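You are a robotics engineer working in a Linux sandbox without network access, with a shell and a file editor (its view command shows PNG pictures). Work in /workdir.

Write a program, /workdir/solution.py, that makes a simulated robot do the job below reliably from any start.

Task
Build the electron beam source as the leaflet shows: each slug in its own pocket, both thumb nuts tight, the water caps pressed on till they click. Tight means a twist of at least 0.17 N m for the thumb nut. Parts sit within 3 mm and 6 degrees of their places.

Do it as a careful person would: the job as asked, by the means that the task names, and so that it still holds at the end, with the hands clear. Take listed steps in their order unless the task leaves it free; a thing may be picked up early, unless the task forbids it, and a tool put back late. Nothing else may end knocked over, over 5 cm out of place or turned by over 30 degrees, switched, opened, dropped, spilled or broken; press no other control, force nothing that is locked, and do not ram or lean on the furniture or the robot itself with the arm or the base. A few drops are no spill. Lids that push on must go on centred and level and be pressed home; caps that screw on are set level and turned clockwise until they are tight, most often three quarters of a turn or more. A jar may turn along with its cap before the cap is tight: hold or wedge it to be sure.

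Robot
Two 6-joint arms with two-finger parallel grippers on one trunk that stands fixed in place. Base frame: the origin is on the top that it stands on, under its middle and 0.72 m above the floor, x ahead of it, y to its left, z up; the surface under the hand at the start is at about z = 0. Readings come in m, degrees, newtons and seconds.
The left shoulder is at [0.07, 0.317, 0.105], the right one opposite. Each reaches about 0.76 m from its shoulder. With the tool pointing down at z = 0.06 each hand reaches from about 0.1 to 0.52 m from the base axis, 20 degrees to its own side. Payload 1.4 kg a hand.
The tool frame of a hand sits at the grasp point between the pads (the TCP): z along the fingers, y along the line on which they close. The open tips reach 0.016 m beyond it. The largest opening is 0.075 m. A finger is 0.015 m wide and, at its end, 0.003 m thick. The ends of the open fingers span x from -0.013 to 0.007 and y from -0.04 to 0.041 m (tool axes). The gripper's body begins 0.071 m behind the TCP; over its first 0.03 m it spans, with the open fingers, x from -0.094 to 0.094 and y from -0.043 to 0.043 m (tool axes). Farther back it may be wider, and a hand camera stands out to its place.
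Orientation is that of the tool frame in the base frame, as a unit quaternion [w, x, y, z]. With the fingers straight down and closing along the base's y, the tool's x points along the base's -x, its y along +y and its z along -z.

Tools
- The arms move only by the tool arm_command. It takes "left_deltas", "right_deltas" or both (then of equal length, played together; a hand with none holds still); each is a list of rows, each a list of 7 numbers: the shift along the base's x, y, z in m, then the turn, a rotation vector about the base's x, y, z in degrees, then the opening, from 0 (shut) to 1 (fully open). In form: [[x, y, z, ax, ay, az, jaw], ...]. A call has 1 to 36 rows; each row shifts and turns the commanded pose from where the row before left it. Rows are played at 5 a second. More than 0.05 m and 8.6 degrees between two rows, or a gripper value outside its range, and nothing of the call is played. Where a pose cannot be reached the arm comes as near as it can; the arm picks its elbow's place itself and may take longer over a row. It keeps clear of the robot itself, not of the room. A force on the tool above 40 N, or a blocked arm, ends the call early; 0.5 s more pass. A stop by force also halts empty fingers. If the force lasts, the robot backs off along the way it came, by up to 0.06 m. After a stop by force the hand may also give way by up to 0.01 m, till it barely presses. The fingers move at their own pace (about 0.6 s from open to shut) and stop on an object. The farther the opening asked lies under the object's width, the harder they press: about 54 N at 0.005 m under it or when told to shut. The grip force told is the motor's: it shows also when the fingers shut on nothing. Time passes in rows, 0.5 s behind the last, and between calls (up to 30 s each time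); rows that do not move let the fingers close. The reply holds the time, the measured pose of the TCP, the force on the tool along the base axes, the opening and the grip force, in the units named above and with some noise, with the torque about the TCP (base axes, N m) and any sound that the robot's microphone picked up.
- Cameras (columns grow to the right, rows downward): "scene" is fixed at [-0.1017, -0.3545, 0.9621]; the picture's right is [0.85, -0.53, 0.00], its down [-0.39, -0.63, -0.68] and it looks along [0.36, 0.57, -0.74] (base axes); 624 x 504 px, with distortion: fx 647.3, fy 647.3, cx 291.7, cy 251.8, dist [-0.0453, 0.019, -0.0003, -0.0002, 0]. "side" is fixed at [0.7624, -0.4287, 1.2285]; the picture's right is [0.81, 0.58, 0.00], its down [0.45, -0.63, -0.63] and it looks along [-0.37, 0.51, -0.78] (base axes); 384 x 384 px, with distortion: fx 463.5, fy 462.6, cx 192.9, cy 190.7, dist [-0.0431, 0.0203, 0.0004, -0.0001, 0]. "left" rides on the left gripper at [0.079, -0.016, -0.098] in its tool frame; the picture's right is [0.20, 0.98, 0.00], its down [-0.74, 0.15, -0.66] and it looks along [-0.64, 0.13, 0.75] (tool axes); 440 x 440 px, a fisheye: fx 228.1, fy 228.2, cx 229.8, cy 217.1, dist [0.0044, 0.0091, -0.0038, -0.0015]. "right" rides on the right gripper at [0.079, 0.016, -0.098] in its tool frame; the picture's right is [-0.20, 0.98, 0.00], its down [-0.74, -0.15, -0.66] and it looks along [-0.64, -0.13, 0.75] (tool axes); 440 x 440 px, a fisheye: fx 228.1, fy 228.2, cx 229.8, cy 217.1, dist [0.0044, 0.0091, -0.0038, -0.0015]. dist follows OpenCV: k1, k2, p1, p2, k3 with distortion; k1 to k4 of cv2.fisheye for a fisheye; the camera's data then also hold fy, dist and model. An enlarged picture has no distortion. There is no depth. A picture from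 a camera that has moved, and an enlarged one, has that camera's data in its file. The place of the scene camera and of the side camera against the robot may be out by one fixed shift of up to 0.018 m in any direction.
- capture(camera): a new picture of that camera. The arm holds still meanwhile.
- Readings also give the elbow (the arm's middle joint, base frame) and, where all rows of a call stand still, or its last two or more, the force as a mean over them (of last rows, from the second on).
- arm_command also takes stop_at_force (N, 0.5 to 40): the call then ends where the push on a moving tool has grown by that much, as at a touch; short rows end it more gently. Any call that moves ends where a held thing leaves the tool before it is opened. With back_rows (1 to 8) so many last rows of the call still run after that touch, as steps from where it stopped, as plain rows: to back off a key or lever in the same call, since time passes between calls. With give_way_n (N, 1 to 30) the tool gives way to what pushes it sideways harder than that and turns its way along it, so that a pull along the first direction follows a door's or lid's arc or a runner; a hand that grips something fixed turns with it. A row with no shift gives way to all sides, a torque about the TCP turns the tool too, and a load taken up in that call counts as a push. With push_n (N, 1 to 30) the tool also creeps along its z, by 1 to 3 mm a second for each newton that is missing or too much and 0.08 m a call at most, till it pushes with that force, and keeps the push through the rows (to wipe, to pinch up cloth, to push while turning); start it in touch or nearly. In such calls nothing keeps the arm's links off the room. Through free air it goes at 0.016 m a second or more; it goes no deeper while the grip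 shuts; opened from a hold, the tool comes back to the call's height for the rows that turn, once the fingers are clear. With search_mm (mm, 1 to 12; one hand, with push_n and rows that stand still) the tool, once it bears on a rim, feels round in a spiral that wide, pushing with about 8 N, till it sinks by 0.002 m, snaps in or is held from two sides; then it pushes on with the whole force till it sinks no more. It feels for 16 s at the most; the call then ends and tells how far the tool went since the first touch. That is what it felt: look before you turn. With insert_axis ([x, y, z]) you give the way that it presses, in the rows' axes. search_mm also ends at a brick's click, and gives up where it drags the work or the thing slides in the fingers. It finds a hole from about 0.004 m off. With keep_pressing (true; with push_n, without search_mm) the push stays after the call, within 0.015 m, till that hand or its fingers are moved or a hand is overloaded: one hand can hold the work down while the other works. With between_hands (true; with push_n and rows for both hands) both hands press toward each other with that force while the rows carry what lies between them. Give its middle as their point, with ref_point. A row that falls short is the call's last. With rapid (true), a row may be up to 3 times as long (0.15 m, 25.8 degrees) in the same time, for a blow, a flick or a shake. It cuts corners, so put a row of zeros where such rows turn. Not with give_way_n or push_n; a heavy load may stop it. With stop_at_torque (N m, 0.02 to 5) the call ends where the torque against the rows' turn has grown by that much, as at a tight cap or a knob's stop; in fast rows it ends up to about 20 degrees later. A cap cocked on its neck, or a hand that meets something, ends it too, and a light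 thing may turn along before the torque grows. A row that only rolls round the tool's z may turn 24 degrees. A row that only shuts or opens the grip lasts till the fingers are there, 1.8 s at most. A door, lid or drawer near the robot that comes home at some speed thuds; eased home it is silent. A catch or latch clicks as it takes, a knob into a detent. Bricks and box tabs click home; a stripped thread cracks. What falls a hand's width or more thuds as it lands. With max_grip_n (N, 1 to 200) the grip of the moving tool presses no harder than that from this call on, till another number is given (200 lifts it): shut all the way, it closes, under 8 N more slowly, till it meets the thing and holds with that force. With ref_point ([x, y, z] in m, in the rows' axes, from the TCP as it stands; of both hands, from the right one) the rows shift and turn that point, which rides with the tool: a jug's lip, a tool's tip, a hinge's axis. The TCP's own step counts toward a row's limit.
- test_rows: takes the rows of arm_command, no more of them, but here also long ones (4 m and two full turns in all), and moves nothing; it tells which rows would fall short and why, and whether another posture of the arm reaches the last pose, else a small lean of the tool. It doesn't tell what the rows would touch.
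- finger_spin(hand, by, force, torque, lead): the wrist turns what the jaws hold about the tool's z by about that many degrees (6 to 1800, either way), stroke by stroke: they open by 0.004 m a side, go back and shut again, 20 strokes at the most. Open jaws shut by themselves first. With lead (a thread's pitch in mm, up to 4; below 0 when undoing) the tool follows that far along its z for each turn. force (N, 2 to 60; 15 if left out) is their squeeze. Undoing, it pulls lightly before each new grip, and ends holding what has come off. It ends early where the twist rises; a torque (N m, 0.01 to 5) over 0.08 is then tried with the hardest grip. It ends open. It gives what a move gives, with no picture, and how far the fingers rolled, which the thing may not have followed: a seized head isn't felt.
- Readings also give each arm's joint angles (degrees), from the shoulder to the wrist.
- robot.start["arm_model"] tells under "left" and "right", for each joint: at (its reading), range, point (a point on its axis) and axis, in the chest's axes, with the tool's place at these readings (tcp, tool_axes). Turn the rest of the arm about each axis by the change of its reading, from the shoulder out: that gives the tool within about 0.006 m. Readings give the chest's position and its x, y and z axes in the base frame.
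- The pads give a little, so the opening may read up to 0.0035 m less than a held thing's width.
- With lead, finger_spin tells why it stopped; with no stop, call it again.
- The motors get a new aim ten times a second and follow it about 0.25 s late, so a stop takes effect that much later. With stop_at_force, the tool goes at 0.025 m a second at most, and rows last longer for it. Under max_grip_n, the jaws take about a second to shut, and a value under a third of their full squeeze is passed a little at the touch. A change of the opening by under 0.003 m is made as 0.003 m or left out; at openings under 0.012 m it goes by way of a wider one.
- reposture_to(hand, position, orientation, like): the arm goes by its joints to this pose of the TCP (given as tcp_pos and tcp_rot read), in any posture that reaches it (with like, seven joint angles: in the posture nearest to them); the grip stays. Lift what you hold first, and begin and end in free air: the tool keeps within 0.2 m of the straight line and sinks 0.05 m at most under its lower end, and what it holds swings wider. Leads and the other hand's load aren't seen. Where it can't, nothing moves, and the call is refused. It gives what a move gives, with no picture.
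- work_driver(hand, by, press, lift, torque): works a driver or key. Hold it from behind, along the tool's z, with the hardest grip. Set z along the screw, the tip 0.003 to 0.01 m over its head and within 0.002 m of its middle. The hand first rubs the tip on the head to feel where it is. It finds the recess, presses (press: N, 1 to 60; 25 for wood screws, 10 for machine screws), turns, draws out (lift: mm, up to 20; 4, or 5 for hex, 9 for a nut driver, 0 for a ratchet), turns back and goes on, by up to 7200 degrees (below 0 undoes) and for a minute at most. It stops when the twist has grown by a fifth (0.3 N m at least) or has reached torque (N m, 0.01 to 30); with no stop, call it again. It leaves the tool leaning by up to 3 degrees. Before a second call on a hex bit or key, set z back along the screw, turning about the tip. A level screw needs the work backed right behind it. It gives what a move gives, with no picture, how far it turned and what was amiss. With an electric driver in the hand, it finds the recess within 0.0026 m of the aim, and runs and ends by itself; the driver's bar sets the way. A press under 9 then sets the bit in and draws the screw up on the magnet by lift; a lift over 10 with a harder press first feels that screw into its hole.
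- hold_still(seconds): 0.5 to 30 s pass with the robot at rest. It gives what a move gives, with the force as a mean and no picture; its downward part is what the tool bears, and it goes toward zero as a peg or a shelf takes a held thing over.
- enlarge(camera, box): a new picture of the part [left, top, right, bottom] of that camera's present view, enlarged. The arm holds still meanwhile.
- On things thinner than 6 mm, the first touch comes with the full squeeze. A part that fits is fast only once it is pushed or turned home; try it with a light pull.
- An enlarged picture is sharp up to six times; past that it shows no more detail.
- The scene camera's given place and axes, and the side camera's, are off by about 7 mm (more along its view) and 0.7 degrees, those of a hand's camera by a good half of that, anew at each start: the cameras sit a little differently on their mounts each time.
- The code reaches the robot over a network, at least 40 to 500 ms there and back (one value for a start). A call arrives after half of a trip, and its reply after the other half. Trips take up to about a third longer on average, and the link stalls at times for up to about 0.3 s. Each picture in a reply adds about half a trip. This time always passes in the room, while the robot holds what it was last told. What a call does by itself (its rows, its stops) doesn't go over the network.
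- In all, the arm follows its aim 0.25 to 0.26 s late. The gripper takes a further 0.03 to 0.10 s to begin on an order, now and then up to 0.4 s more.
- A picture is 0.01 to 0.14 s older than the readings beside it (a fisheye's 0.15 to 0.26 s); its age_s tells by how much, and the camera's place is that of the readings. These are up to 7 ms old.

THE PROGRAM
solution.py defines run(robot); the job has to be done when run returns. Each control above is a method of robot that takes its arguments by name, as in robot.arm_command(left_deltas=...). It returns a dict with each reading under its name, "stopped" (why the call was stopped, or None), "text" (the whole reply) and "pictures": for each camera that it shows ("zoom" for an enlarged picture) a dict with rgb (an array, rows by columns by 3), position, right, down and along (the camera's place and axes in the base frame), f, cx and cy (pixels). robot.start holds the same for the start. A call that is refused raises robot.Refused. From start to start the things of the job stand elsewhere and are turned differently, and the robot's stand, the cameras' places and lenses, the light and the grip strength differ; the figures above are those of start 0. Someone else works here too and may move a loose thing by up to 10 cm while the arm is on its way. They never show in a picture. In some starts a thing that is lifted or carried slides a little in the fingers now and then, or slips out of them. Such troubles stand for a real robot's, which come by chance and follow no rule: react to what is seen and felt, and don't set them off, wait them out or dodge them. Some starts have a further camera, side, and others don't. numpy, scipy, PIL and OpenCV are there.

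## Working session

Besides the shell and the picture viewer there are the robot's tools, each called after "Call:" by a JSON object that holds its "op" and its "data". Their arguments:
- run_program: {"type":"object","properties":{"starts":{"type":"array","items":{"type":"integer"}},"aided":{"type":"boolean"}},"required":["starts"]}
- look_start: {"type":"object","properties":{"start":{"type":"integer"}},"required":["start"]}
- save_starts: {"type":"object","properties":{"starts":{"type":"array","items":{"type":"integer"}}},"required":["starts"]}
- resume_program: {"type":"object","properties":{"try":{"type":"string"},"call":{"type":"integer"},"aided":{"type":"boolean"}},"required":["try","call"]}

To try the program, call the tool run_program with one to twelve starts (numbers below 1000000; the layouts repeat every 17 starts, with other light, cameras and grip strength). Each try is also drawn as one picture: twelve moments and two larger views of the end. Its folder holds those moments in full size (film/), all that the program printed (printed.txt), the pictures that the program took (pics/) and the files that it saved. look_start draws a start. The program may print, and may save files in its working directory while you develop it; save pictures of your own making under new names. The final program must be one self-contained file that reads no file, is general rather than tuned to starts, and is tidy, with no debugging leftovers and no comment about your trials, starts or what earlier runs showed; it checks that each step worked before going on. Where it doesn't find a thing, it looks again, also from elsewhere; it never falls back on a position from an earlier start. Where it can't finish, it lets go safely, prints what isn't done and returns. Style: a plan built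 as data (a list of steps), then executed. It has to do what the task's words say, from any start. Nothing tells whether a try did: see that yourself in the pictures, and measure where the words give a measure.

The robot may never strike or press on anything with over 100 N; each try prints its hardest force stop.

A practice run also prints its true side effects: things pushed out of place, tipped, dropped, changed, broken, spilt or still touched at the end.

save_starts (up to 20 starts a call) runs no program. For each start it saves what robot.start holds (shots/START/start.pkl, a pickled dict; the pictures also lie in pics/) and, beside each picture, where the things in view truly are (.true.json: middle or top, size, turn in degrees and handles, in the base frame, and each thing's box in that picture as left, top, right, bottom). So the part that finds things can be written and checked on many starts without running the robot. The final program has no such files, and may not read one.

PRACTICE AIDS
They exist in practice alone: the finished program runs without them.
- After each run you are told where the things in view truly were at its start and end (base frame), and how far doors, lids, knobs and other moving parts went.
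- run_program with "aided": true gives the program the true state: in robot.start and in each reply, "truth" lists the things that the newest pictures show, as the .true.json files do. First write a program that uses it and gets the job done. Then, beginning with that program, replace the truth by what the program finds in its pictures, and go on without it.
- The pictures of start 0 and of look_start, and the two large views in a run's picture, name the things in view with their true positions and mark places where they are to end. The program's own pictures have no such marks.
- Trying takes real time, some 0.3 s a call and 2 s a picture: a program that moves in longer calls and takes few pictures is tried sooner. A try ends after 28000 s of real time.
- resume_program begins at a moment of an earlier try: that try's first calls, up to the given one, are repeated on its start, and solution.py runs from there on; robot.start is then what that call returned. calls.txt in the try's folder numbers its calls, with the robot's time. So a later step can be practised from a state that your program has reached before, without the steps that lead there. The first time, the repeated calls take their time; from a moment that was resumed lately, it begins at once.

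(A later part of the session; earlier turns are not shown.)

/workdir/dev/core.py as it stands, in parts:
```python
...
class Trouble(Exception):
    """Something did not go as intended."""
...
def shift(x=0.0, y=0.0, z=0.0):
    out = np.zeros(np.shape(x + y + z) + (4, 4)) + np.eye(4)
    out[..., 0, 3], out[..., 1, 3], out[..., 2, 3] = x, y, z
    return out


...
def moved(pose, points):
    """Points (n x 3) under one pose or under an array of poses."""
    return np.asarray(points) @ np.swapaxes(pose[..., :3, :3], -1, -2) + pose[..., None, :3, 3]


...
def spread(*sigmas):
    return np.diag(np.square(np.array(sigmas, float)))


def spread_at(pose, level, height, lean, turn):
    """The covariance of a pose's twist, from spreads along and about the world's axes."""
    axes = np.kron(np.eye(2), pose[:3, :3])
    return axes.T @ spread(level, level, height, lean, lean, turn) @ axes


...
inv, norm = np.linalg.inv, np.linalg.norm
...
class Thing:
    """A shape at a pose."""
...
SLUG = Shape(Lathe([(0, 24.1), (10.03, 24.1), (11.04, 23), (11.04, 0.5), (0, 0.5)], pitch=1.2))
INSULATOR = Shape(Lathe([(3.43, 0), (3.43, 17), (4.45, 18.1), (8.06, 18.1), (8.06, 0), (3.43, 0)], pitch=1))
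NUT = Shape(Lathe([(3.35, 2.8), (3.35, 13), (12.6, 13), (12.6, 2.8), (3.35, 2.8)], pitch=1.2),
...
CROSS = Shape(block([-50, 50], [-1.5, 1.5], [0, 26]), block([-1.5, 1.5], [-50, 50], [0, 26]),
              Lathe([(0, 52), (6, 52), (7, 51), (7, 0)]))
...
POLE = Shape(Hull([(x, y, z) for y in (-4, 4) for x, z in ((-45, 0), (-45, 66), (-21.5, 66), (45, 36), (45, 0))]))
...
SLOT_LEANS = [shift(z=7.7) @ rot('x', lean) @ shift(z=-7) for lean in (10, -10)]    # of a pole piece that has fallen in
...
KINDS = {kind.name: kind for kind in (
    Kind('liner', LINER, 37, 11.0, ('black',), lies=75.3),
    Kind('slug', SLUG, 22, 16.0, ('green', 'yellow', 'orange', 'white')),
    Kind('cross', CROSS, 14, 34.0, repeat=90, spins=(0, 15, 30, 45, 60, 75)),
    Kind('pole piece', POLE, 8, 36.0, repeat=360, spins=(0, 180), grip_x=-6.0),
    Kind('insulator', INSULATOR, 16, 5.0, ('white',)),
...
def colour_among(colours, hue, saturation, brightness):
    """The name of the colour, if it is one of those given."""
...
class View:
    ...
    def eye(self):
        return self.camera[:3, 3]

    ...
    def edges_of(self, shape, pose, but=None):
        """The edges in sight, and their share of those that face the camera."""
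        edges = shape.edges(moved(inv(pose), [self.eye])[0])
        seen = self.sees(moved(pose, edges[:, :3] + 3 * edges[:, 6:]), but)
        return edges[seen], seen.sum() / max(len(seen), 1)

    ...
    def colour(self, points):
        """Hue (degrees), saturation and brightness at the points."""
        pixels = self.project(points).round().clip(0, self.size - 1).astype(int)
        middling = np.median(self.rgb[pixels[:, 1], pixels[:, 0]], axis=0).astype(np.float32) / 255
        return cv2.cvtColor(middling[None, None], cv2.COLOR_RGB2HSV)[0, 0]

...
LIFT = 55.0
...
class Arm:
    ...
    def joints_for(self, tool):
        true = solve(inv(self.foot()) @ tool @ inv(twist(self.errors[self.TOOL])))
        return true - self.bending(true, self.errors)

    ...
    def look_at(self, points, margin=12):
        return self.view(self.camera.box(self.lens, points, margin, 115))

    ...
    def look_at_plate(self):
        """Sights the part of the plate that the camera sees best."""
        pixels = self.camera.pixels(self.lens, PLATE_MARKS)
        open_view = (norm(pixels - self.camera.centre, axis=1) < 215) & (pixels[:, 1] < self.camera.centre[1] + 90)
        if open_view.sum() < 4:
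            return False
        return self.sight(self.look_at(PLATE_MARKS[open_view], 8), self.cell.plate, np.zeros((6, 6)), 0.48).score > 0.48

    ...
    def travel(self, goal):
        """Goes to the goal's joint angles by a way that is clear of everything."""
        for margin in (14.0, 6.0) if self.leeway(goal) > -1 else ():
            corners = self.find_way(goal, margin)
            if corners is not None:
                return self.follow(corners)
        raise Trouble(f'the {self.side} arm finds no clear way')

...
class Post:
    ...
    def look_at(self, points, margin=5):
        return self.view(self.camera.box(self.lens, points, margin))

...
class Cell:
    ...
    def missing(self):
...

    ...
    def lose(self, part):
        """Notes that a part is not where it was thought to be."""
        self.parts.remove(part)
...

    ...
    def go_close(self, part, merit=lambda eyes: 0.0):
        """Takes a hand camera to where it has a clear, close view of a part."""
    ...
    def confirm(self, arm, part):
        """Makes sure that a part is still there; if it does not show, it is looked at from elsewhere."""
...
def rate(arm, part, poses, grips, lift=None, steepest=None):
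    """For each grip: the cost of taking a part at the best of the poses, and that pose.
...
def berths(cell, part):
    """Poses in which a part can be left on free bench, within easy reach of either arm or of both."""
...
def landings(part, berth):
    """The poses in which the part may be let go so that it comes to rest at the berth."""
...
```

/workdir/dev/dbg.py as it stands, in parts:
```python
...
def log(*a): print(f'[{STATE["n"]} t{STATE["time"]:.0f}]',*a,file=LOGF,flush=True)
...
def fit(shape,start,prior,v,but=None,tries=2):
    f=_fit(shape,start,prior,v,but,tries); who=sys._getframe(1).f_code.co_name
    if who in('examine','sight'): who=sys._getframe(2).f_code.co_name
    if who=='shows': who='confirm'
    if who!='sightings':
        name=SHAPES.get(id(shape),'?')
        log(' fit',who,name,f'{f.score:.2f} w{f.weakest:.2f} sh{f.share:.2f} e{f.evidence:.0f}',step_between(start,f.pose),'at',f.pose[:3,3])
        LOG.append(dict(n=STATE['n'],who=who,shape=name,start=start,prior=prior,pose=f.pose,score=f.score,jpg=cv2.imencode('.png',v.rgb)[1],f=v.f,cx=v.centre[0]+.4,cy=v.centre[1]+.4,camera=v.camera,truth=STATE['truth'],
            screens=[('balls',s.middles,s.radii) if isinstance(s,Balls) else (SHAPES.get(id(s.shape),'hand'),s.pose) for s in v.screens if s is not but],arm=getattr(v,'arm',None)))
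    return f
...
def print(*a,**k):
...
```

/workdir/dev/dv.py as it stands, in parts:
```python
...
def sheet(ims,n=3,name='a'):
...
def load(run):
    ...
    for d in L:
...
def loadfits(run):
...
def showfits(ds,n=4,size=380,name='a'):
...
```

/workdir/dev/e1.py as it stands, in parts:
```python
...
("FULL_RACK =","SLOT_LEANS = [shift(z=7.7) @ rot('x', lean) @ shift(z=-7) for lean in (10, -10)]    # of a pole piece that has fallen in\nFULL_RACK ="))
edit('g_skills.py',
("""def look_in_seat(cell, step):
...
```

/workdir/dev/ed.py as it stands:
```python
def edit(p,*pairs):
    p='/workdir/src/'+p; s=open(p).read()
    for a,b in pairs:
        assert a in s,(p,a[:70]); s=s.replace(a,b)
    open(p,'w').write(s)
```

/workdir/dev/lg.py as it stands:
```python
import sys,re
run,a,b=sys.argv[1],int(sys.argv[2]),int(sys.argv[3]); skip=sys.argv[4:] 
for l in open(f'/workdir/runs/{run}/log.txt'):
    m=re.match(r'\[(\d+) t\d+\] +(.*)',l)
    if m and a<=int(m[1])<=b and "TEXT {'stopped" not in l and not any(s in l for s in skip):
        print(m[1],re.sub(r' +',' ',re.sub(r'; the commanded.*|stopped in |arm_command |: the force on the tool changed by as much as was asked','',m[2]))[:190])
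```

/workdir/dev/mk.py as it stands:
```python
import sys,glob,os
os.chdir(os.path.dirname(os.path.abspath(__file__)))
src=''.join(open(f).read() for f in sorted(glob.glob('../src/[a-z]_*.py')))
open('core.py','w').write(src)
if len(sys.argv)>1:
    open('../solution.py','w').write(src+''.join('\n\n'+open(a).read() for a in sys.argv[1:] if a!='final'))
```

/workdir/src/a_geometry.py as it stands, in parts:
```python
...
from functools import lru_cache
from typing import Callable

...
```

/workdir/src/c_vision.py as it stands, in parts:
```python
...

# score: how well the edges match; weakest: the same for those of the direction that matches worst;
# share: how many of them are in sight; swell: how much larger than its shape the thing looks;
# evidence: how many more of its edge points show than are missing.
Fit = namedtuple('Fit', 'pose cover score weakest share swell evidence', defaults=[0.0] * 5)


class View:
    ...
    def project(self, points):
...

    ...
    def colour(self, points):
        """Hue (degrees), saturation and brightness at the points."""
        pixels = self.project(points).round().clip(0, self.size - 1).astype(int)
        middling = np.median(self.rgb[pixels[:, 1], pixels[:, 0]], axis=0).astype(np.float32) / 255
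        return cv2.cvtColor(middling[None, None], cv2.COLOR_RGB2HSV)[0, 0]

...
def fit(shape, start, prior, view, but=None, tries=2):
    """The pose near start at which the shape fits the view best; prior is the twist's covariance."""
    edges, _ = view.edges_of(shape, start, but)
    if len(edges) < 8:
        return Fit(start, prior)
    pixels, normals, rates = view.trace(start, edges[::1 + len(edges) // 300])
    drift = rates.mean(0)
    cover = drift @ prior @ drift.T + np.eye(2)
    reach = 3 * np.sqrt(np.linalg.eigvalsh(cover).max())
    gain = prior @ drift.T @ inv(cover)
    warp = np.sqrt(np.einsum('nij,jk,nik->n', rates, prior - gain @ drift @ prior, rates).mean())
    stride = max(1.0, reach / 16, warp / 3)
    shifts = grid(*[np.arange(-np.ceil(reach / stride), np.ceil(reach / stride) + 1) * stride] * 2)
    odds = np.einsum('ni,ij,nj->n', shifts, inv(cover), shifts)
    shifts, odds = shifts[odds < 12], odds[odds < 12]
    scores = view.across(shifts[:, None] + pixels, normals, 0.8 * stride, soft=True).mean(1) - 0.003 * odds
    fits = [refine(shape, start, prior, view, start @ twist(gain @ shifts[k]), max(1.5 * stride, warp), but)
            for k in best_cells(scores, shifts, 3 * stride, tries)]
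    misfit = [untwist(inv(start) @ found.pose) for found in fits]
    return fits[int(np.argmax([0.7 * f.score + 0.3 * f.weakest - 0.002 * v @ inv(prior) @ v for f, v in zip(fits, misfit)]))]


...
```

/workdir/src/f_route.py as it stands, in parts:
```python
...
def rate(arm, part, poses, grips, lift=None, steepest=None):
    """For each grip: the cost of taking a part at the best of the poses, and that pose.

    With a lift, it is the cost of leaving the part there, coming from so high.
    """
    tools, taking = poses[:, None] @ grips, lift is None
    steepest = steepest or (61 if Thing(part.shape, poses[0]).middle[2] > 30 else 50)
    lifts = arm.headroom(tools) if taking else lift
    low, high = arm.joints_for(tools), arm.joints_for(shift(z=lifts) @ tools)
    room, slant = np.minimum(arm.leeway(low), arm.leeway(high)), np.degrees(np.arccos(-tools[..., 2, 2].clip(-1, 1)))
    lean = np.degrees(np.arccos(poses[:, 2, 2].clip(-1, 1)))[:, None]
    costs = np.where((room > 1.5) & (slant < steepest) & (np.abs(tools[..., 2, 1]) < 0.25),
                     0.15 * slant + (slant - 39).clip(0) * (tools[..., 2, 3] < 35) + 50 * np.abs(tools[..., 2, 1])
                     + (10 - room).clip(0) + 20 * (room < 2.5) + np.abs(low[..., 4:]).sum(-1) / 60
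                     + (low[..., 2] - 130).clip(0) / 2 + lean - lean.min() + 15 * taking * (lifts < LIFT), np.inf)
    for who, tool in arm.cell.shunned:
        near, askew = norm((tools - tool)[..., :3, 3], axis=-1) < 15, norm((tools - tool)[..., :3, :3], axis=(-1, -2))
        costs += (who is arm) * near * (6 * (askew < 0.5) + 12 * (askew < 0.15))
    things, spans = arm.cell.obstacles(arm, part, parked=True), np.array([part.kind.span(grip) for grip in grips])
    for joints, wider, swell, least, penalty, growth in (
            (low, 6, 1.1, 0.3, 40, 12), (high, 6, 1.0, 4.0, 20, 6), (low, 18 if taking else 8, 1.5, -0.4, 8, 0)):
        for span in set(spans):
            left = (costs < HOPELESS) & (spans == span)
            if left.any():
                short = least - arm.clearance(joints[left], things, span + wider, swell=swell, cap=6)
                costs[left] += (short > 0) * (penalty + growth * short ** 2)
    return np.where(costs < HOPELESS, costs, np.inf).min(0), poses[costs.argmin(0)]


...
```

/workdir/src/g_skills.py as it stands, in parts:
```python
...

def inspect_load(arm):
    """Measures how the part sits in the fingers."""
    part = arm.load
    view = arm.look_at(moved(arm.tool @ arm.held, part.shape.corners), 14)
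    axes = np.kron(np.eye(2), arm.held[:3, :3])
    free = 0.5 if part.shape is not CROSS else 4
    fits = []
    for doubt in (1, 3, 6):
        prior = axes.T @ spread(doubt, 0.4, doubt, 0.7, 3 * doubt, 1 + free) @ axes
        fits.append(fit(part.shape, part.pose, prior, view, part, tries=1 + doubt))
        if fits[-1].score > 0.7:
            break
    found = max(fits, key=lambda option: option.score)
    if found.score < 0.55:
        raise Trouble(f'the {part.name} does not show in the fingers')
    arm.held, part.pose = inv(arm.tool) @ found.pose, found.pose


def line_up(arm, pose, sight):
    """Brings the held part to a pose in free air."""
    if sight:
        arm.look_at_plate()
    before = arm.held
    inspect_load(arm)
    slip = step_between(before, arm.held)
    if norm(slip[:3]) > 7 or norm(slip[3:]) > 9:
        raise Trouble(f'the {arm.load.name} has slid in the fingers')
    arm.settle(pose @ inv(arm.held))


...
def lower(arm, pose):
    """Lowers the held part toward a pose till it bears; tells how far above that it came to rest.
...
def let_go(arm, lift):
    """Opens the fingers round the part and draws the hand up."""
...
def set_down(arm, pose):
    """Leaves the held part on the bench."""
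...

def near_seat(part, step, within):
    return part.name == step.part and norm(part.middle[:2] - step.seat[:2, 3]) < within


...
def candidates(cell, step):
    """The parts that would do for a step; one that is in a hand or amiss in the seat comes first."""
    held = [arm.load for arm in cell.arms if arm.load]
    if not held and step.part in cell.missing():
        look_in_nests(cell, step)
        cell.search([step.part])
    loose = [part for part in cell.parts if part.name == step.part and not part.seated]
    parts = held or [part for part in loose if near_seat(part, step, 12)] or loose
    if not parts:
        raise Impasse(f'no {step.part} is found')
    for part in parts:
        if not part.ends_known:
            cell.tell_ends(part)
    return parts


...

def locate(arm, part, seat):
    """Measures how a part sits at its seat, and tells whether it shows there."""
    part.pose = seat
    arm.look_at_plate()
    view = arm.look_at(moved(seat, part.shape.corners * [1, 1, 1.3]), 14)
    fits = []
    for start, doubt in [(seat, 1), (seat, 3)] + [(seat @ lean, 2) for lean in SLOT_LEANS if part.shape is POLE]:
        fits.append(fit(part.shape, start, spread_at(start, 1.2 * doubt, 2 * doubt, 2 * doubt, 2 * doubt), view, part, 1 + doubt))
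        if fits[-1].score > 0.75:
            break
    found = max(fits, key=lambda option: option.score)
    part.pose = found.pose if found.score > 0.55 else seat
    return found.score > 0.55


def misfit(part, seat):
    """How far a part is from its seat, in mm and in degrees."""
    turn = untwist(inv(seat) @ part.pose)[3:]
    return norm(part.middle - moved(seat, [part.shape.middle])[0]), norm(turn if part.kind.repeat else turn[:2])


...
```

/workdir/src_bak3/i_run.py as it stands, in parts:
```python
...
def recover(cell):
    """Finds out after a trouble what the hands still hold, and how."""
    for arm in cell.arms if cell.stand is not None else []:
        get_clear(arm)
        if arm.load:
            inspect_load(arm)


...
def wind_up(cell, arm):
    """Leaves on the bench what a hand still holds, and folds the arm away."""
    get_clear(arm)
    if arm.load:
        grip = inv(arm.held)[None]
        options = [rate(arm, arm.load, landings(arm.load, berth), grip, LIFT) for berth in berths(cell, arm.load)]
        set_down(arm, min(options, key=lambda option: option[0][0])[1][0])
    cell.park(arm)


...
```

```bash
cd /workdir/dev; n=$(grep "5 degrees" ../runs/033_start34/log.txt | head -1 | sed 's/\[\([0-9]*\).*/\1/'); python lg.py 033_start34 $((n-22)) $((n+45)) STATE "fit look" | cut -c1-150 | head -34; python - <<E
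from dv import *
L=loadfits('033_start34'); ds=[d for d in L if $n-8<=d['n']<=$n+12 and d['shape']=='POLE' and d['score']>.5][:8]
L=loadfits('033_start45'); ds+=[d for d in L if d['who']=='confirm' and d['shape']=='SLUG' and d['score']<.66][:4]
print([(d['n'],round(d['score'],2)) for d in ds]); showfits(ds,4,380)
E
n=$(grep "show well" ../runs/033_start45/log.txt | head -1 | sed 's/\[\([0-9]*\).*/\1/'); python lg.py 033_start45 $((n-9)) $((n+9)) STATE "fit look" | cut -c1-150
```

```text
313 fit confirm POLE 0.90 w0.77 sh0.69 e134 [ 0.3 1. -1.1 -0. 0.1 0.1] at [ 111.6 -178.7 3.6]
318 TAKE pole piece 7.7 54.2
321 fit inspect_load POLE 0.69 w0.69 sh0.64 e60 [-1.2 0.4 0.5 -0.4 0.3 -0.1] at [12.3 85.4 55.6]
321 fit inspect_load POLE 0.70 w0.69 sh0.64 e60 [-1.3 0.4 0.5 -0.4 0.4 -0.1] at [12.2 85.4 55.7]
321 fit inspect_load POLE 0.69 w0.68 sh0.64 e59 [-1.3 0.4 0.5 -0.4 0.4 -0.1] at [12.2 85.4 55.7]
325 fit inspect_load POLE 0.77 w0.74 sh0.64 e84 [-0. 0.1 0. 0. -0.1 0.1] at [14.8 85.6 31.4]
327 STOP row 7 (left hand)
327 LOWER pole piece -0.5 -0.1
332 fit locate POLE 0.69 w0.58 sh0.71 e63 [-0.5 -0.4 0.6 -0. 0.3 -0.1] at [14.5 84.6 12.6]
332 fit locate POLE 0.41 w0.37 sh0.97 e-41 [-15.1 -2.2 15.5 1.4 4.8 1.1] at [-0.1 82.8 27.5]
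332 fit locate POLE 0.53 w0.26 sh0.94 e10 [ 7.7 10. -2.4 1.8 -2.7 -5.8] at [22.7 96.2 10.4]
332 fit locate POLE 0.71 w0.09 sh0.57 e58 [ 3.7 -2.4 -13.2 13.1 4.6 -1. ] at [18.7 81.4 -0.4]
332 LOCATE pole piece True [ 3.7 -3.6 -12.4 3.1 4.7 -0.6]
335 fit locate POLE 0.77 w0.68 sh0.70 e76 [ 0.5 -2.3 -0.4 -3.5 -3. -1.8] at [15.5 82.7 11.6]
335 LOCATE pole piece True [ 0.5 -2.3 -0.4 -3.5 -3. -1.8]
335 PRINT Trouble: the pole piece sits 1 mm and 5 degrees off
337 LEG pole piece left cost 32 hold 0 from [15.5 82.7 11.6] to [15. 85. 12.] j [ 21. 18. 98. 63. -6. -24.] [ 19. 20. 95. 65. -2. -20.]
339 fit confirm POLE 0.36 w0.13 sh0.76 e-49 [-5.8 6.3 -0.5 -0. -0.2 4.5] at [ 9.7 89.1 11.1]
339 fit confirm POLE 0.64 w0.38 sh0.80 e55 [-4.8 0.5 5.9 3.2 -1.7 1.8] at [10.8 83.3 17.5]
341 fit confirm POLE 0.87 w0.83 sh0.70 e125 [ 0.6 0.9 -0.1 2.3 3. 2. ] at [16.1 83.6 11.6]
341 PRINT Trouble: the pole piece does not show well from over it
342 LEG pole piece left cost 33 hold 30 from [20.7 80.1 11.9] to [15. 85. 12.] j [ 26. -6. 126. 31. -16. -23.] [ 25. -6. 126. 32. -14. -24.]
344 fit confirm POLE 0.77 w0.68 sh0.71 e92 [-3. 5. 0.7 1.8 0.6 -0.7] at [17.7 85.1 12.6]
346 fit confirm POLE 0.83 w0.78 sh0.71 e110 [-0.1 -0.5 0.3 0.2 0.1 -0.3] at [17.6 81.9 12.3]
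350 TAKE pole piece 7.7 53.8
353 fit inspect_load POLE 0.76 w0.70 sh0.73 e77 [-0.1 0.6 0.1 -0. 0. 0.1] at [11.2 86.5 54.5]
359 fit inspect_load POLE 0.78 w0.75 sh0.73 e83 [-0.1 -0. -0.1 -0.1 0.3 -0. ] at [14.4 85. 29.4]
363 STOP row 7 (left hand)
363 LOWER pole piece -0.3 2.0
368 fit locate POLE 0.70 w0.62 sh0.71 e69 [ 0.2 0.1 -0.3 -0.2 -0.2 0.2] at [15.2 85.1 11.7]
368 fit locate POLE 0.50 w0.13 sh0.59 e-0 [ -0.1 8.1 -19.4 11.4 -10.9 -0.8] at [14.9 93.1 -7.4]
368 fit locate POLE 0.36 w0.33 sh0.72 e-49 [ -3. -2.7 -2.7 -6.1 -15.7 -3.4] at [12. 83.6 10.1]
368 fit locate POLE 0.32 w0.27 sh0.85 e-73 [ 0. -3.5 -0.4 -0.5 5.8 0.3] at [15. 80.3 12.4]
368 LOCATE pole piece True [ 0.2 0.1 -0.3 -0.2 -0.2 0.2]
[(332, np.float64(0.69)), (332, np.float64(0.53)), (332, np.float64(0.71)), (335, np.float64(0.77)), (339, np.float64(0.64)), (341, np.float64(0.87)), (344, np.float64(0.77)), (346, np.float64(0.83))]
224 LOWER yellow slug 0.3 0.5
228 fit confirm SLUG 0.98 w0.97 sh0.79 e127 [ 5.8 -1.8 0.3 -0.2 0.3 1.8] at [-19.2 168.2 -0.2]
232 fit confirm SLUG 0.90 w0.88 sh1.00 e139 [ 8.1 3.1 2.2 0.8 -0. -0.2] at [-16.9 173.1 1.7]
232 PRINT Trouble: the yellow slug does not show well from over it
235 LEG yellow slug right cost 19 hold 10 from [-17.9 171.4 -0.5] to [ 40. -25. 47.] j [65. 37. 75. 59. 4. 7.] [ 39. 8. 105. 59. 3. 3.]
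237 fit confirm SLUG 0.85 w0.82 sh1.00 e120 [-0.5 1. 1.4 0.4 -0.1 -0. ] at [-18.4 172.4 0.9]
239 fit confirm SLUG 0.88 w0.83 sh1.00 e131 [-0.2 0.8 1. 0.3 -0. -0. ] at [-18.9 172.3 0.6]
```

View /workdir/pics/a.png

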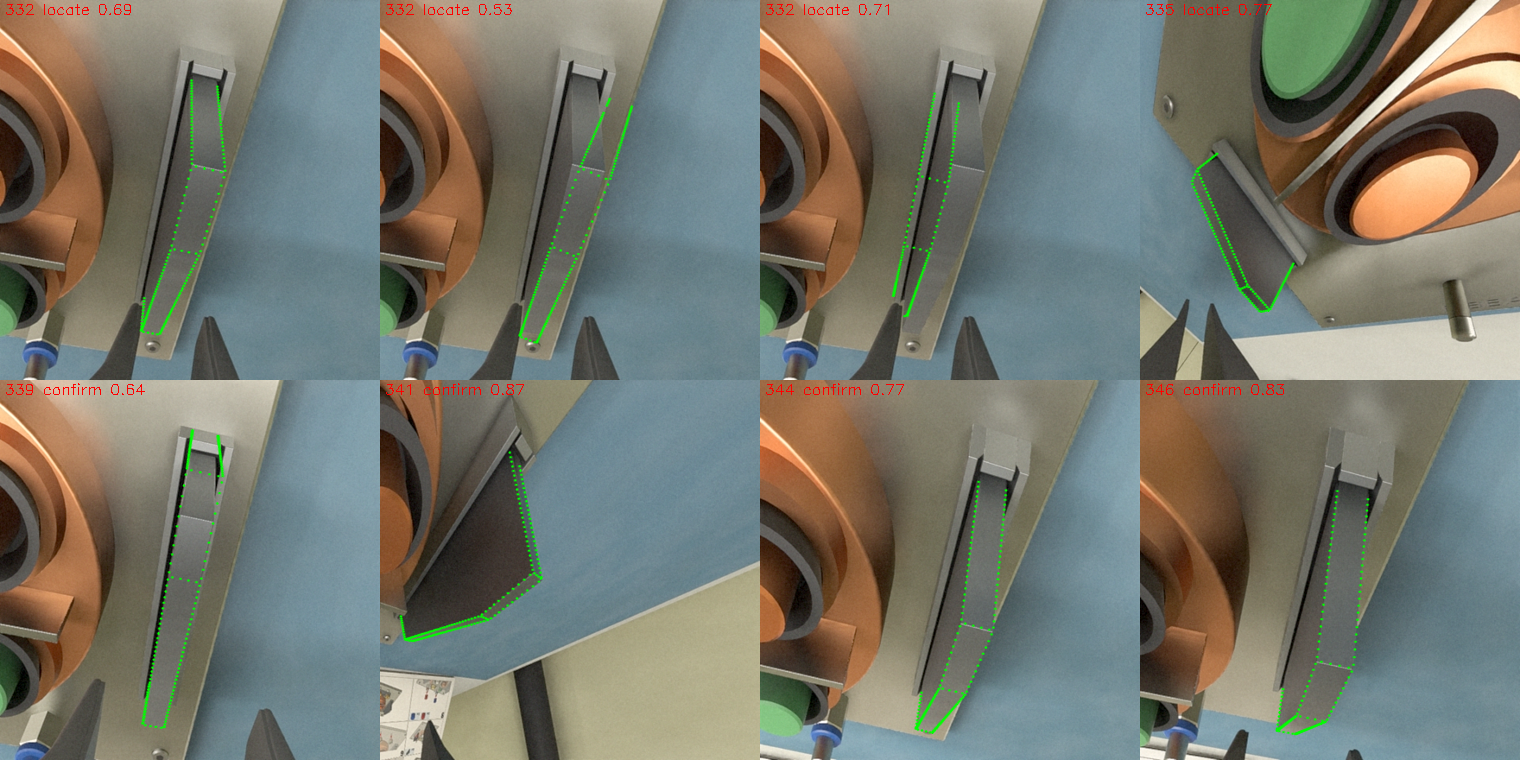

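```bash
cd /workdir/dev; grep -E "^\[33[3-5] " ../runs/033_start34/log.txt | cut -c1-150; cat > t34.py <<'E'
from dv import *
import glob,re,collections
R=collections.defaultdict(list)
for run in sorted(glob.glob('/workdir/runs/033_*')+glob.glob('/workdir/runs/027_*')):
    legs=[(int(m[1]),m[2]) for m in re.finditer(r'\[(\d+) t\d+\] LEG (.*?) (left|right)',open(run+'/log.txt').read())]
    for d in loadfits(os.path.basename(run)):
        if d['who']=='confirm' and d['shape'] in('SLUG','CAP','NUT','INSULATOR','LINER') and d['score']>.7:
            name=[l for n,l in legs if n<d['n']][-1]; k=KINDS[name.split()[-1]] if name.split()[-1] in KINDS else None
            if k is None or k.shape is not getattr(core,d['shape']): continue
            v=d['get'](); mid=Thing(k.shape,d['pose']).middle; e=v.edges_of(k.shape,d['pose'])[0]; h,s,b=v.colour(mid+.7*(moved(d['pose'],e[:,:3])-mid))
            c=colour_among(k.colours,h,s,b); R[name].append((h if h<300 else h-360,s,b))
            if c!=(name.split()[0] if len(k.colours)>1 else k.colours[0]): print(run[-11:],d['n'],name,c,round(h),round(s,2),round(b,2))
for k,v in R.items(): v=np.array(v); print(k,len(v),'h',np.percentile(v[:,0],[0,5,50,95,100]).round(),'s',np.percentile(v[:,1],[0,5,50,95,100]),'b',np.percentile(v[:,2],[0,50,100]))
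E
python t34.py
```

```text
[334 t475]  fit look_at_plate PLATE 0.71 w0.68 sh0.20 e129 [ 0.5  0.6 -0.   0.2  0.1  0.2] at [ 0.5  0.6 -0. ]
[335 t475]  fit locate POLE 0.77 w0.68 sh0.70 e76 [ 0.5 -2.3 -0.4 -3.5 -3.  -1.8] at [15.5 82.7 11.6]
[335 t475] LOCATE pole piece True [ 0.5 -2.3 -0.4 -3.5 -3.  -1.8]
[335 t475] PRINT Trouble: the pole piece sits 1 mm and 5 degrees off
[335 t475] STATE recover 335
027_start13 876 blue cap red 2 0.71 0.58
027_start15 843 blue cap red 1 0.73 0.55
027_start15 885 red cap None 49 0.28 0.29
027_start16 864 blue cap red 4 0.76 0.67
027_start21 870 blue cap red 4 0.77 0.71
033_start31 986 blue cap red 4 0.73 0.79
033_start32 1034 blue cap red 2 0.75 0.68
033_start33 910 blue cap red 0 0.72 0.35
033_start34 867 blue cap red 5 0.7 0.58
033_start37 855 blue cap red 1 0.72 0.53
033_start38 807 blue cap red 3 0.69 0.42
033_start40 914 blue cap red 1 0.71 0.51
033_start45 228 yellow slug white 63 0.09 1.0
033_start45 839 blue cap red 1 0.72 0.49
liner 147 h [  0.   0.  60. 240. 280.] s [0.   0.02 0.07 0.27 0.45] b [0.02 0.13 0.25]
green slug 34 h [110. 111. 123. 133. 140.] s [0.4  0.41 0.44 0.48 0.5 ] b [0.37 0.44 0.58]
yellow slug 37 h [43. 43. 46. 50. 63.] s [0.09 0.83 0.88 0.91 0.92] b [0.26 0.45 1.  ]
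white slug 36 h [ 34.  36.  45. 130. 195.] s [0.03 0.04 0.13 0.22 0.23] b [0.43 0.65 0.98]
orange slug 30 h [19. 20. 21. 23. 25.] s [0.66 0.66 0.76 0.81 0.87] b [0.28 0.46 0.86]
insulator 57 h [  0.  31.  45. 157. 280.] s [0.01 0.03 0.09 0.16 0.23] b [0.38 0.7  0.98]
nut 69 h [38. 39. 42. 52. 60.] s [0.33 0.51 0.68 0.79 0.82] b [0.2 0.4 1. ]
blue cap 45 h [  0.   1. 218. 222. 222.] s [0.53 0.62 0.71 0.77 0.77] b [0.27 0.47 0.79]
red cap 46 h [ 1.  1.  3.  5. 49.] s [0.28 0.67 0.75 0.78 0.78] b [0.15 0.62 0.84]
```

```bash
cd /workdir/dev; cat > e2.py <<'E'
from ed import edit
edit('c_vision.py',
("""        \"\"\"Hue (degrees), saturation and brightness at the points.\"\"\"
        pixels = self.project(points).round().clip(0, self.size - 1).astype(int)
        middling = np.median(self.rgb[pixels[:, 1], pixels[:, 0]], axis=0).astype(np.float32) / 255
""","""        \"\"\"Hue (degrees), saturation and brightness at the points, leaving out glare.\"\"\"
        pixels = self.project(points).round().clip(0, self.size - 1).astype(int)
        samples = self.rgb[pixels[:, 1], pixels[:, 0]]
        matt = samples.min(1) < 170
        middling = np.median(samples[matt] if matt.mean() > 0.1 else samples, axis=0).astype(np.float32) / 255
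"""),
("""# score: how well the edges match; weakest: the same for those of the direction that matches worst;
# share: how many of them are in sight; swell: how much larger than its shape the thing looks;
# evidence: how many more of its edge points show than are missing.
Fit = namedtuple('Fit', 'pose cover score weakest share swell evidence', defaults=[0.0] * 5)
""","""class Fit(NamedTuple):
    \"\"\"How a shape's edges lie on those of a picture.\"\"\"
    pose: np.ndarray
    cover: np.ndarray        # the covariance of the pose's twist
    score: float = 0.0       # how well the edges match
    weakest: float = 0.0     # the same for those of the direction that matches worst
    share: float = 0.0       # how many of them are in sight
    swell: float = 0.0       # how much larger than its shape the thing looks
    evidence: float = 0.0    # how many more of its edge points show than are missing

    def merit(self):
        return 0.7 * self.score + 0.3 * self.weakest
"""),
("[0.7 * f.score + 0.3 * f.weakest - 0.002","[f.merit() - 0.002"))
edit('a_geometry.py',("from typing import Callable","from typing import Callable, NamedTuple"))
edit('g_skills.py',
("found = max(fits, key=lambda option: option.score)\n    if found.score < 0.55:","found = max(fits, key=Fit.merit)\n    if found.score < 0.55:"),
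("""        if fits[-1].score > 0.75:
            break
    found = max(fits, key=lambda option: option.score)
    part.pose = found.pose if found.score > 0.55 else seat
    return found.score > 0.55""","""        if fits[-1].merit() > 0.73:
            break
    found = max(fits, key=Fit.merit)
    part.pose = found.pose if found.merit() > 0.52 else seat
    return found.merit() > 0.52"""),
("""    if not parts:
        raise Impasse""","""    if not parts:
        for other in [part for part in cell.parts if step.part.endswith(part.kind.name) and not part.seated]:
            cell.confirm(cell.go_close(other), other)    # its colour may have been misjudged
        raise Impasse"""))
edit('f_route.py',("(low, 18 if taking else 8, 1.5, -0.4, 8, 0)","(low, 18 if taking else 8, 1.5, -0.4, 8, 0.3)"))
E
python e2.py; python mk.py; python t34.py | grep -v "blue cap red"; cat ../runs/0{27,33}_*/log.txt | grep "fit locate" | awk '{s=$6; w=substr($7,2); m=.7*s+.3*w; print $5, m}' | sort -k1,1 -k2,2n | awk '{a[$1]=a[$1]" "sprintf("%.2f",$2); n[$1]++} END{for(k in a) print k,n[k],substr(a[k],1,70)}'
```

```text
027_start14 464 insulator None 39 0.2 0.26
027_start15 885 red cap None 49 0.28 0.29
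033_start32 809 nut None 27 0.18 0.39
033_start34 449 insulator None 60 0.16 0.24
033_start34 451 insulator None 47 0.16 0.24
033_start45 228 yellow slug white 63 0.09 1.0
liner 147 h [  0.   0.  60. 240. 280.] s [0.   0.02 0.07 0.27 0.45] b [0.02 0.13 0.25]
green slug 34 h [110. 111. 123. 133. 140.] s [0.4  0.41 0.44 0.48 0.5 ] b [0.37 0.44 0.58]
yellow slug 37 h [43. 43. 46. 50. 63.] s [0.09 0.83 0.88 0.91 0.92] b [0.26 0.45 1.  ]
white slug 36 h [ 35.  37.  48. 185. 188.] s [0.04 0.06 0.11 0.22 0.23] b [0.43 0.58 0.74]
orange slug 30 h [19. 20. 21. 23. 25.] s [0.66 0.66 0.76 0.81 0.87] b [0.28 0.46 0.86]
insulator 57 h [ 37.  40.  70. 201. 210.] s [0.02 0.04 0.09 0.17 0.2 ] b [0.24 0.49 0.7 ]
nut 69 h [27. 39. 42. 49. 60.] s [0.18 0.51 0.68 0.79 0.82] b [0.2 0.4 1. ]
blue cap 45 h [  0.   1. 218. 222. 222.] s [0.53 0.62 0.71 0.77 0.77] b [0.27 0.47 0.79]
red cap 46 h [ 1.  1.  3.  5. 49.] s [0.28 0.67 0.75 0.78 0.78] b [0.15 0.62 0.84]
NUT 75  0.58 0.59 0.59 0.60 0.61 0.61 0.61 0.62 0.62 0.62 0.62 0.62 0.62 0.63
LINER 73  0.34 0.50 0.50 0.54 0.58 0.59 0.59 0.60 0.61 0.62 0.62 0.63 0.63 0.64
POLE 54  0.30 0.35 0.39 0.40 0.40 0.43 0.43 0.45 0.45 0.46 0.46 0.48 0.48 0.50
EMITTER 13  0.58 0.58 0.59 0.60 0.60 0.79 0.79 0.79 0.79 0.80 0.81 0.82 0.87
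CROSS 17  0.51 0.53 0.53 0.55 0.55 0.55 0.55 0.56 0.59 0.59 0.74 0.76 0.78 0.79
SLUG 69  0.43 0.45 0.46 0.48 0.49 0.50 0.53 0.54 0.55 0.56 0.57 0.57 0.57 0.57
INSULATOR 27  0.58 0.59 0.61 0.62 0.62 0.62 0.62 0.64 0.65 0.65 0.65 0.75 0.77 0.81
CAP 21  0.61 0.63 0.65 0.67 0.67 0.82 0.88 0.88 0.88 0.90 0.91 0.93 0.93 0.94
```

```bash
cd /workdir/dev; python - <<'E'
from ed import edit
edit('c_vision.py',(" at the points, leaving out glare."," at the points."),
("""        samples = self.rgb[pixels[:, 1], pixels[:, 0]]
        matt = samples.min(1) < 170
        middling = np.median(samples[matt] if matt.mean() > 0.1 else samples, axis=0).astype(np.float32) / 255
""","""        middling = np.median(self.rgb[pixels[:, 1], pixels[:, 0]], axis=0).astype(np.float32) / 255
"""))
import glob,re,collections,numpy as np
for who in('locate','inspect_load','confirm'):
  R=collections.defaultdict(dict)
  for f in glob.glob('../runs/033_*/log.txt'):
    for m in re.finditer(r'\[(\d+) t\d+\] +fit '+who+r' (\w+) ([\d.]+) w(-?[\d.]+)',open(f).read()):
        k=(f,m[1]); R[m[2]][k]=max(R[m[2]].get(k,0),.7*float(m[3])+.3*float(m[4]))
  print(who); [print('  ',k,len(v),np.sort(list(v.values()))[:7].round(2)) for k,v in R.items()]
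E
cat ../runs/033_*/log.txt | grep "LOCATE" | sed 's/\[ */ /2; s/\]$//' | awk '{n=NF; if($(n-6)=="True"){o=sqrt($(n-5)^2+$(n-4)^2+$(n-3)^2); t=sqrt($(n-2)^2+$(n-1)^2); if(o>1.7||t>3) print}}' | cut -c1-90
```

```text
locate
   LINER 32 [0.71 0.75 0.76 0.79 0.82 0.83 0.84]
   SLUG 32 [0.57 0.71 0.73 0.73 0.76 0.77 0.79]
   CROSS 8 [0.6  0.74 0.76 0.78 0.79 0.79 0.8 ]
   POLE 20 [0.58 0.66 0.68 0.68 0.68 0.7  0.71]
   INSULATOR 16 [0.75 0.77 0.82 0.82 0.83 0.83 0.84]
   EMITTER 8 [0.78 0.79 0.79 0.79 0.8  0.81 0.82]
   NUT 48 [0.76 0.78 0.79 0.81 0.82 0.82 0.83]
   CAP 16 [0.82 0.88 0.88 0.88 0.9  0.91 0.93]
inspect_load
   LINER 64 [0.62 0.63 0.64 0.68 0.72 0.74 0.74]
   SLUG 67 [0.69 0.73 0.75 0.81 0.83 0.83 0.84]
   CROSS 16 [0.55 0.6  0.65 0.66 0.7  0.7  0.7 ]
   POLE 42 [0.68 0.7  0.7  0.71 0.71 0.71 0.71]
   INSULATOR 33 [0.75 0.75 0.76 0.77 0.78 0.78 0.79]
   EMITTER 26 [0.71 0.74 0.74 0.77 0.77 0.79 0.79]
   NUT 33 [0.82 0.84 0.85 0.85 0.86 0.86 0.87]
   CAP 44 [0.87 0.87 0.87 0.89 0.91 0.91 0.91]
confirm
   LINER 67 [0.06 0.12 0.69 0.71 0.74 0.74 0.75]
   SLUG 74 [0.71 0.72 0.75 0.75 0.77 0.81 0.81]
   CROSS 18 [0.6  0.64 0.73 0.74 0.74 0.76 0.76]
   POLE 60 [0.56 0.66 0.7  0.71 0.71 0.72 0.73]
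   INSULATOR 35 [0.73 0.76 0.82 0.82 0.84 0.84 0.86]
   EMITTER 19 [0.7  0.7  0.71 0.71 0.8  0.82 0.82]
   NUT 45 [0.09 0.09 0.77 0.77 0.78 0.79 0.81]
   CAP 72 [0.79 0.81 0.81 0.81 0.81 0.83 0.84]
[318 t545] LOCATE white slug True  -1.6  0.1  0.8 -0.1  0.3 -0. 
[488 t813] LOCATE pole piece True  1.6  0.9 -1.8  0.6 -0.7 -0.5
[632 t1094] LOCATE emitter True  0.8  1.  -0.6  3.9 -0.5  0.4
[1089 t1838] LOCATE red cap True  2.1  0.2  0.1 -0.1 -1.6 -0.1
[307 t399] LOCATE orange slug True  -2.  -1.4  0.4 -0.8  1.3  1.2
[332 t467] LOCATE pole piece True  3.7  -3.6 -12.4   3.1   4.7  -0.6
[335 t475] LOCATE pole piece True  0.5 -2.3 -0.4 -3.5 -3.  -1.8
[420 t609] LOCATE pole piece True  2.8  -4.5 -18.7   1.4   3.6  -0.2
[513 t758] LOCATE emitter True  -0.1  1.4 -0.4  3.  -0.7  0.1
[428 t580] LOCATE pole piece True  6.5   2.  -35.7  -3.3   5.6   0.6
[543 t863] LOCATE emitter True  -0.4  1.3  1.4  0.6  0.1 -0.4
```

```bash
cd /workdir/dev; python mk.py; cat > t35.py <<'E'
from dv import *
import glob
ds=[]
for run in sorted(glob.glob('/workdir/runs/033_*')+glob.glob('/workdir/runs/027_*')):
    L=loadfits(os.path.basename(run)); best={}
    for d in L:
        if d['who'] in('inspect_load','locate','confirm') and d['shape'] in('CROSS','LINER','SLUG'):
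            if d['n'] not in best or d['score']>best[d['n']]['score']: best[d['n']]=d
    ds+=[(run[-11:],d) for d in best.values() if .4<d['score']<.655]
print([(r,d['n'],d['who'][:4],d['shape'],round(float(d['score']),2)) for r,d in ds]); showfits([d for r,d in ds][:12],4,380)
E
python t35.py
```

```text
[('027_start16', 206, 'loca', 'SLUG', 0.65), ('033_start33', 87, 'insp', 'LINER', 0.64), ('033_start33', 93, 'insp', 'LINER', 0.63), ('033_start33', 223, 'loca', 'SLUG', 0.6), ('033_start33', 309, 'conf', 'CROSS', 0.65), ('033_start33', 311, 'conf', 'CROSS', 0.62), ('033_start33', 322, 'insp', 'CROSS', 0.6), ('033_start33', 326, 'insp', 'CROSS', 0.56), ('033_start33', 339, 'loca', 'CROSS', 0.61)]
```

View /workdir/pics/a.png

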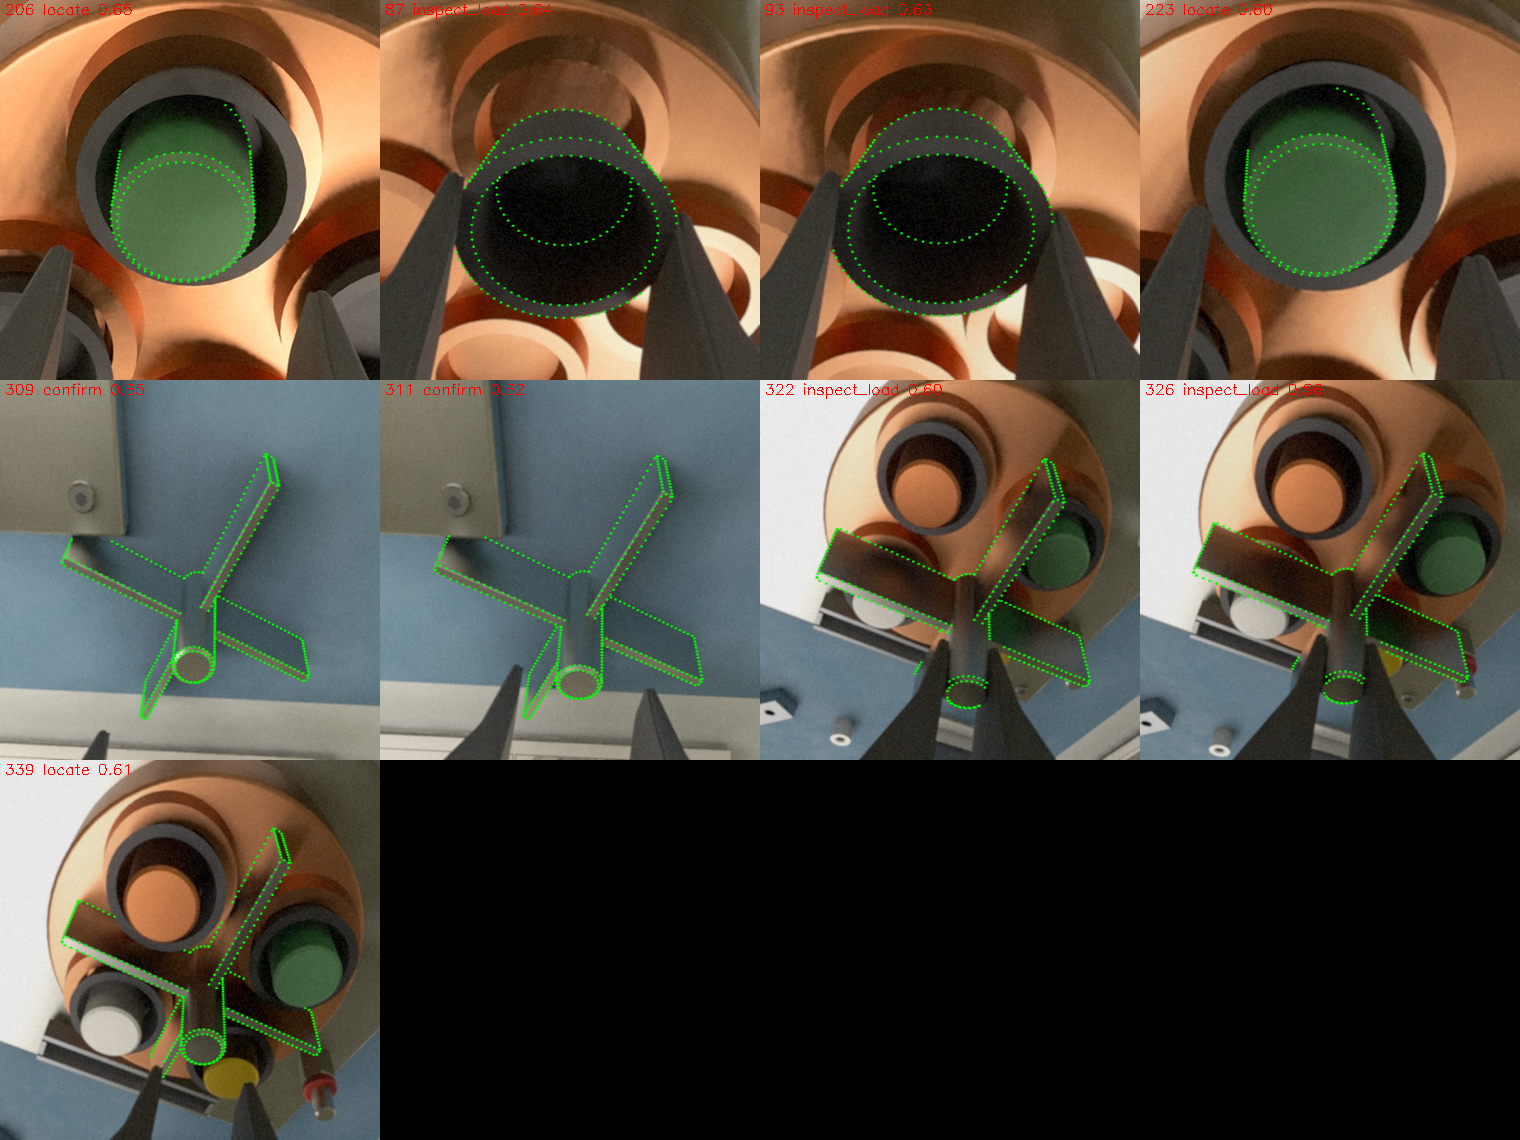

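```bash
cd /workdir/dev; cat > e3.py <<'E'
from ed import edit
import re
s=open('/workdir/src/g_skills.py').read()
a=s[s.index("def inspect_load(arm):"):s.index("def line_up(")]
b=s[s.index("def locate(arm, part, seat):"):s.index("def misfit(")]
edit('g_skills.py',(a,'''def measure(part, view, guesses):
    """Fits a part from guesses of pose, prior and tries, and tells whether it shows.

    The first guess is the one to be expected, so it needs less proof.
    """
    options = []
    for start, prior, tries in guesses:
        found = fit(part.shape, start, prior, view, part, tries)
        options.append((found.merit() - 0.08 * bool(options), found.pose))
        if found.merit() > 0.73:
            break
    merit, pose = max(options, key=lambda option: option[0])
    part.pose = pose if merit > 0.45 else part.pose
    return merit > 0.45


def inspect_load(arm):
    """Measures how the part sits in the fingers, and tells whether it shows there."""
    part, axes = arm.load, np.kron(np.eye(2), arm.held[:3, :3])
    view = arm.look_at(moved(arm.tool @ arm.held, part.shape.corners), 14)
    spin = 5 if part.shape is CROSS else 1.5
    shows = measure(part, view, [(part.pose, axes.T @ spread(doubt, 0.4, doubt, 0.7, 3 * doubt, spin) @ axes, 1 + doubt)
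                                 for doubt in (1, 3, 6)])
    arm.held = inv(arm.tool) @ part.pose
    return shows


'''),
("""    inspect_load(arm)
    slip =""","""    if not inspect_load(arm):
        raise Trouble(f'the {arm.load.name} does not show in the fingers')
    slip ="""),
(b,'''def locate(arm, part, seat):
    """Measures how a part sits at its seat, and tells whether it shows there."""
    part.pose = seat
    arm.look_at_plate()
    view = arm.look_at(moved(seat, part.shape.corners * [1, 1, 1.3]), 14)
    starts = [(seat, 1), (seat, 3)] + [(seat @ lean, 2) for lean in SLOT_LEANS if part.shape is POLE]
    return measure(part, view, [(start, doubt ** 2 * spread_at(start, 1.2, 2, 2, 2), 1 + doubt) for start, doubt in starts])


'''),
("def near_seat(",'''def put_aside(arm):
    """Leaves the held part on the bench, going by touch alone."""
    part, grip = arm.load, inv(arm.held)
    options = [rate(arm, part, landings(part, berth), grip[None], LIFT) for berth in berths(arm.cell, part)]
    pose = min(options, key=lambda option: option[0][0])[1][0]
    arm.travel(arm.joints_for(shift(z=LIFT) @ pose @ grip))
    lower(arm, shift(z=-1) @ pose)
    let_go(arm, LIFT)
    arm.cell.lose(part)


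def near_seat('''))
edit('i_run.py',("""        if arm.load:
            inspect_load(arm)
""","""        if arm.load and not inspect_load(arm):
            put_aside(arm)
"""),
("""        grip = inv(arm.held)[None]
        options = [rate(arm, arm.load, landings(arm.load, berth), grip, LIFT) for berth in berths(cell, arm.load)]
        set_down(arm, min(options, key=lambda option: option[0][0])[1][0])
""","        put_aside(arm)\n"))
E
python e3.py; sed -i "s/if who in('examine','sight')/if who in('examine','sight','measure')/" dbg.py; python mk.py; cat > t36.py <<'E'
from dv import *
import glob
ims={}
for run in sorted(glob.glob('/workdir/runs/022_*')+glob.glob('/workdir/runs/027_*')+glob.glob('/workdir/runs/033_*')):
    lay=int(run.split('start')[1])%17
    ds=[d for d in loadfits(os.path.basename(run)) if d['shape']=='LEAFLET' and d['score']>.6]
    if not ds: continue
    d=ds[-1]; v=d['get'](); y,u=np.meshgrid(np.linspace(105,-5,220),np.linspace(272,178,188))
    P=np.stack([.5*u,y,5+.866*u],-1).reshape(-1,3); px=v.project(moved(d['pose'],P)).reshape(188,220,2).astype(np.float32)
    im=cv2.remap(np.ascontiguousarray(v.rgb[...,::-1]),px,None,cv2.INTER_CUBIC); cv2.putText(im,str(lay),(190,20),0,.6,(0,0,255),2)
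    q=cv2.Laplacian(im,cv2.CV_32F).std()*(im.max(2)>0).mean()**8
    if q>ims.get(lay,(0,))[0]: ims[lay]=(q,im)
print(sorted(ims)); sheet([ims[k][1] for k in sorted(ims)],6)
E
python t36.py
```

```text
[0, 1, 2, 3, 4, 5, 6, 7, 8, 9, 10, 11, 12, 13, 14, 15, 16]
```

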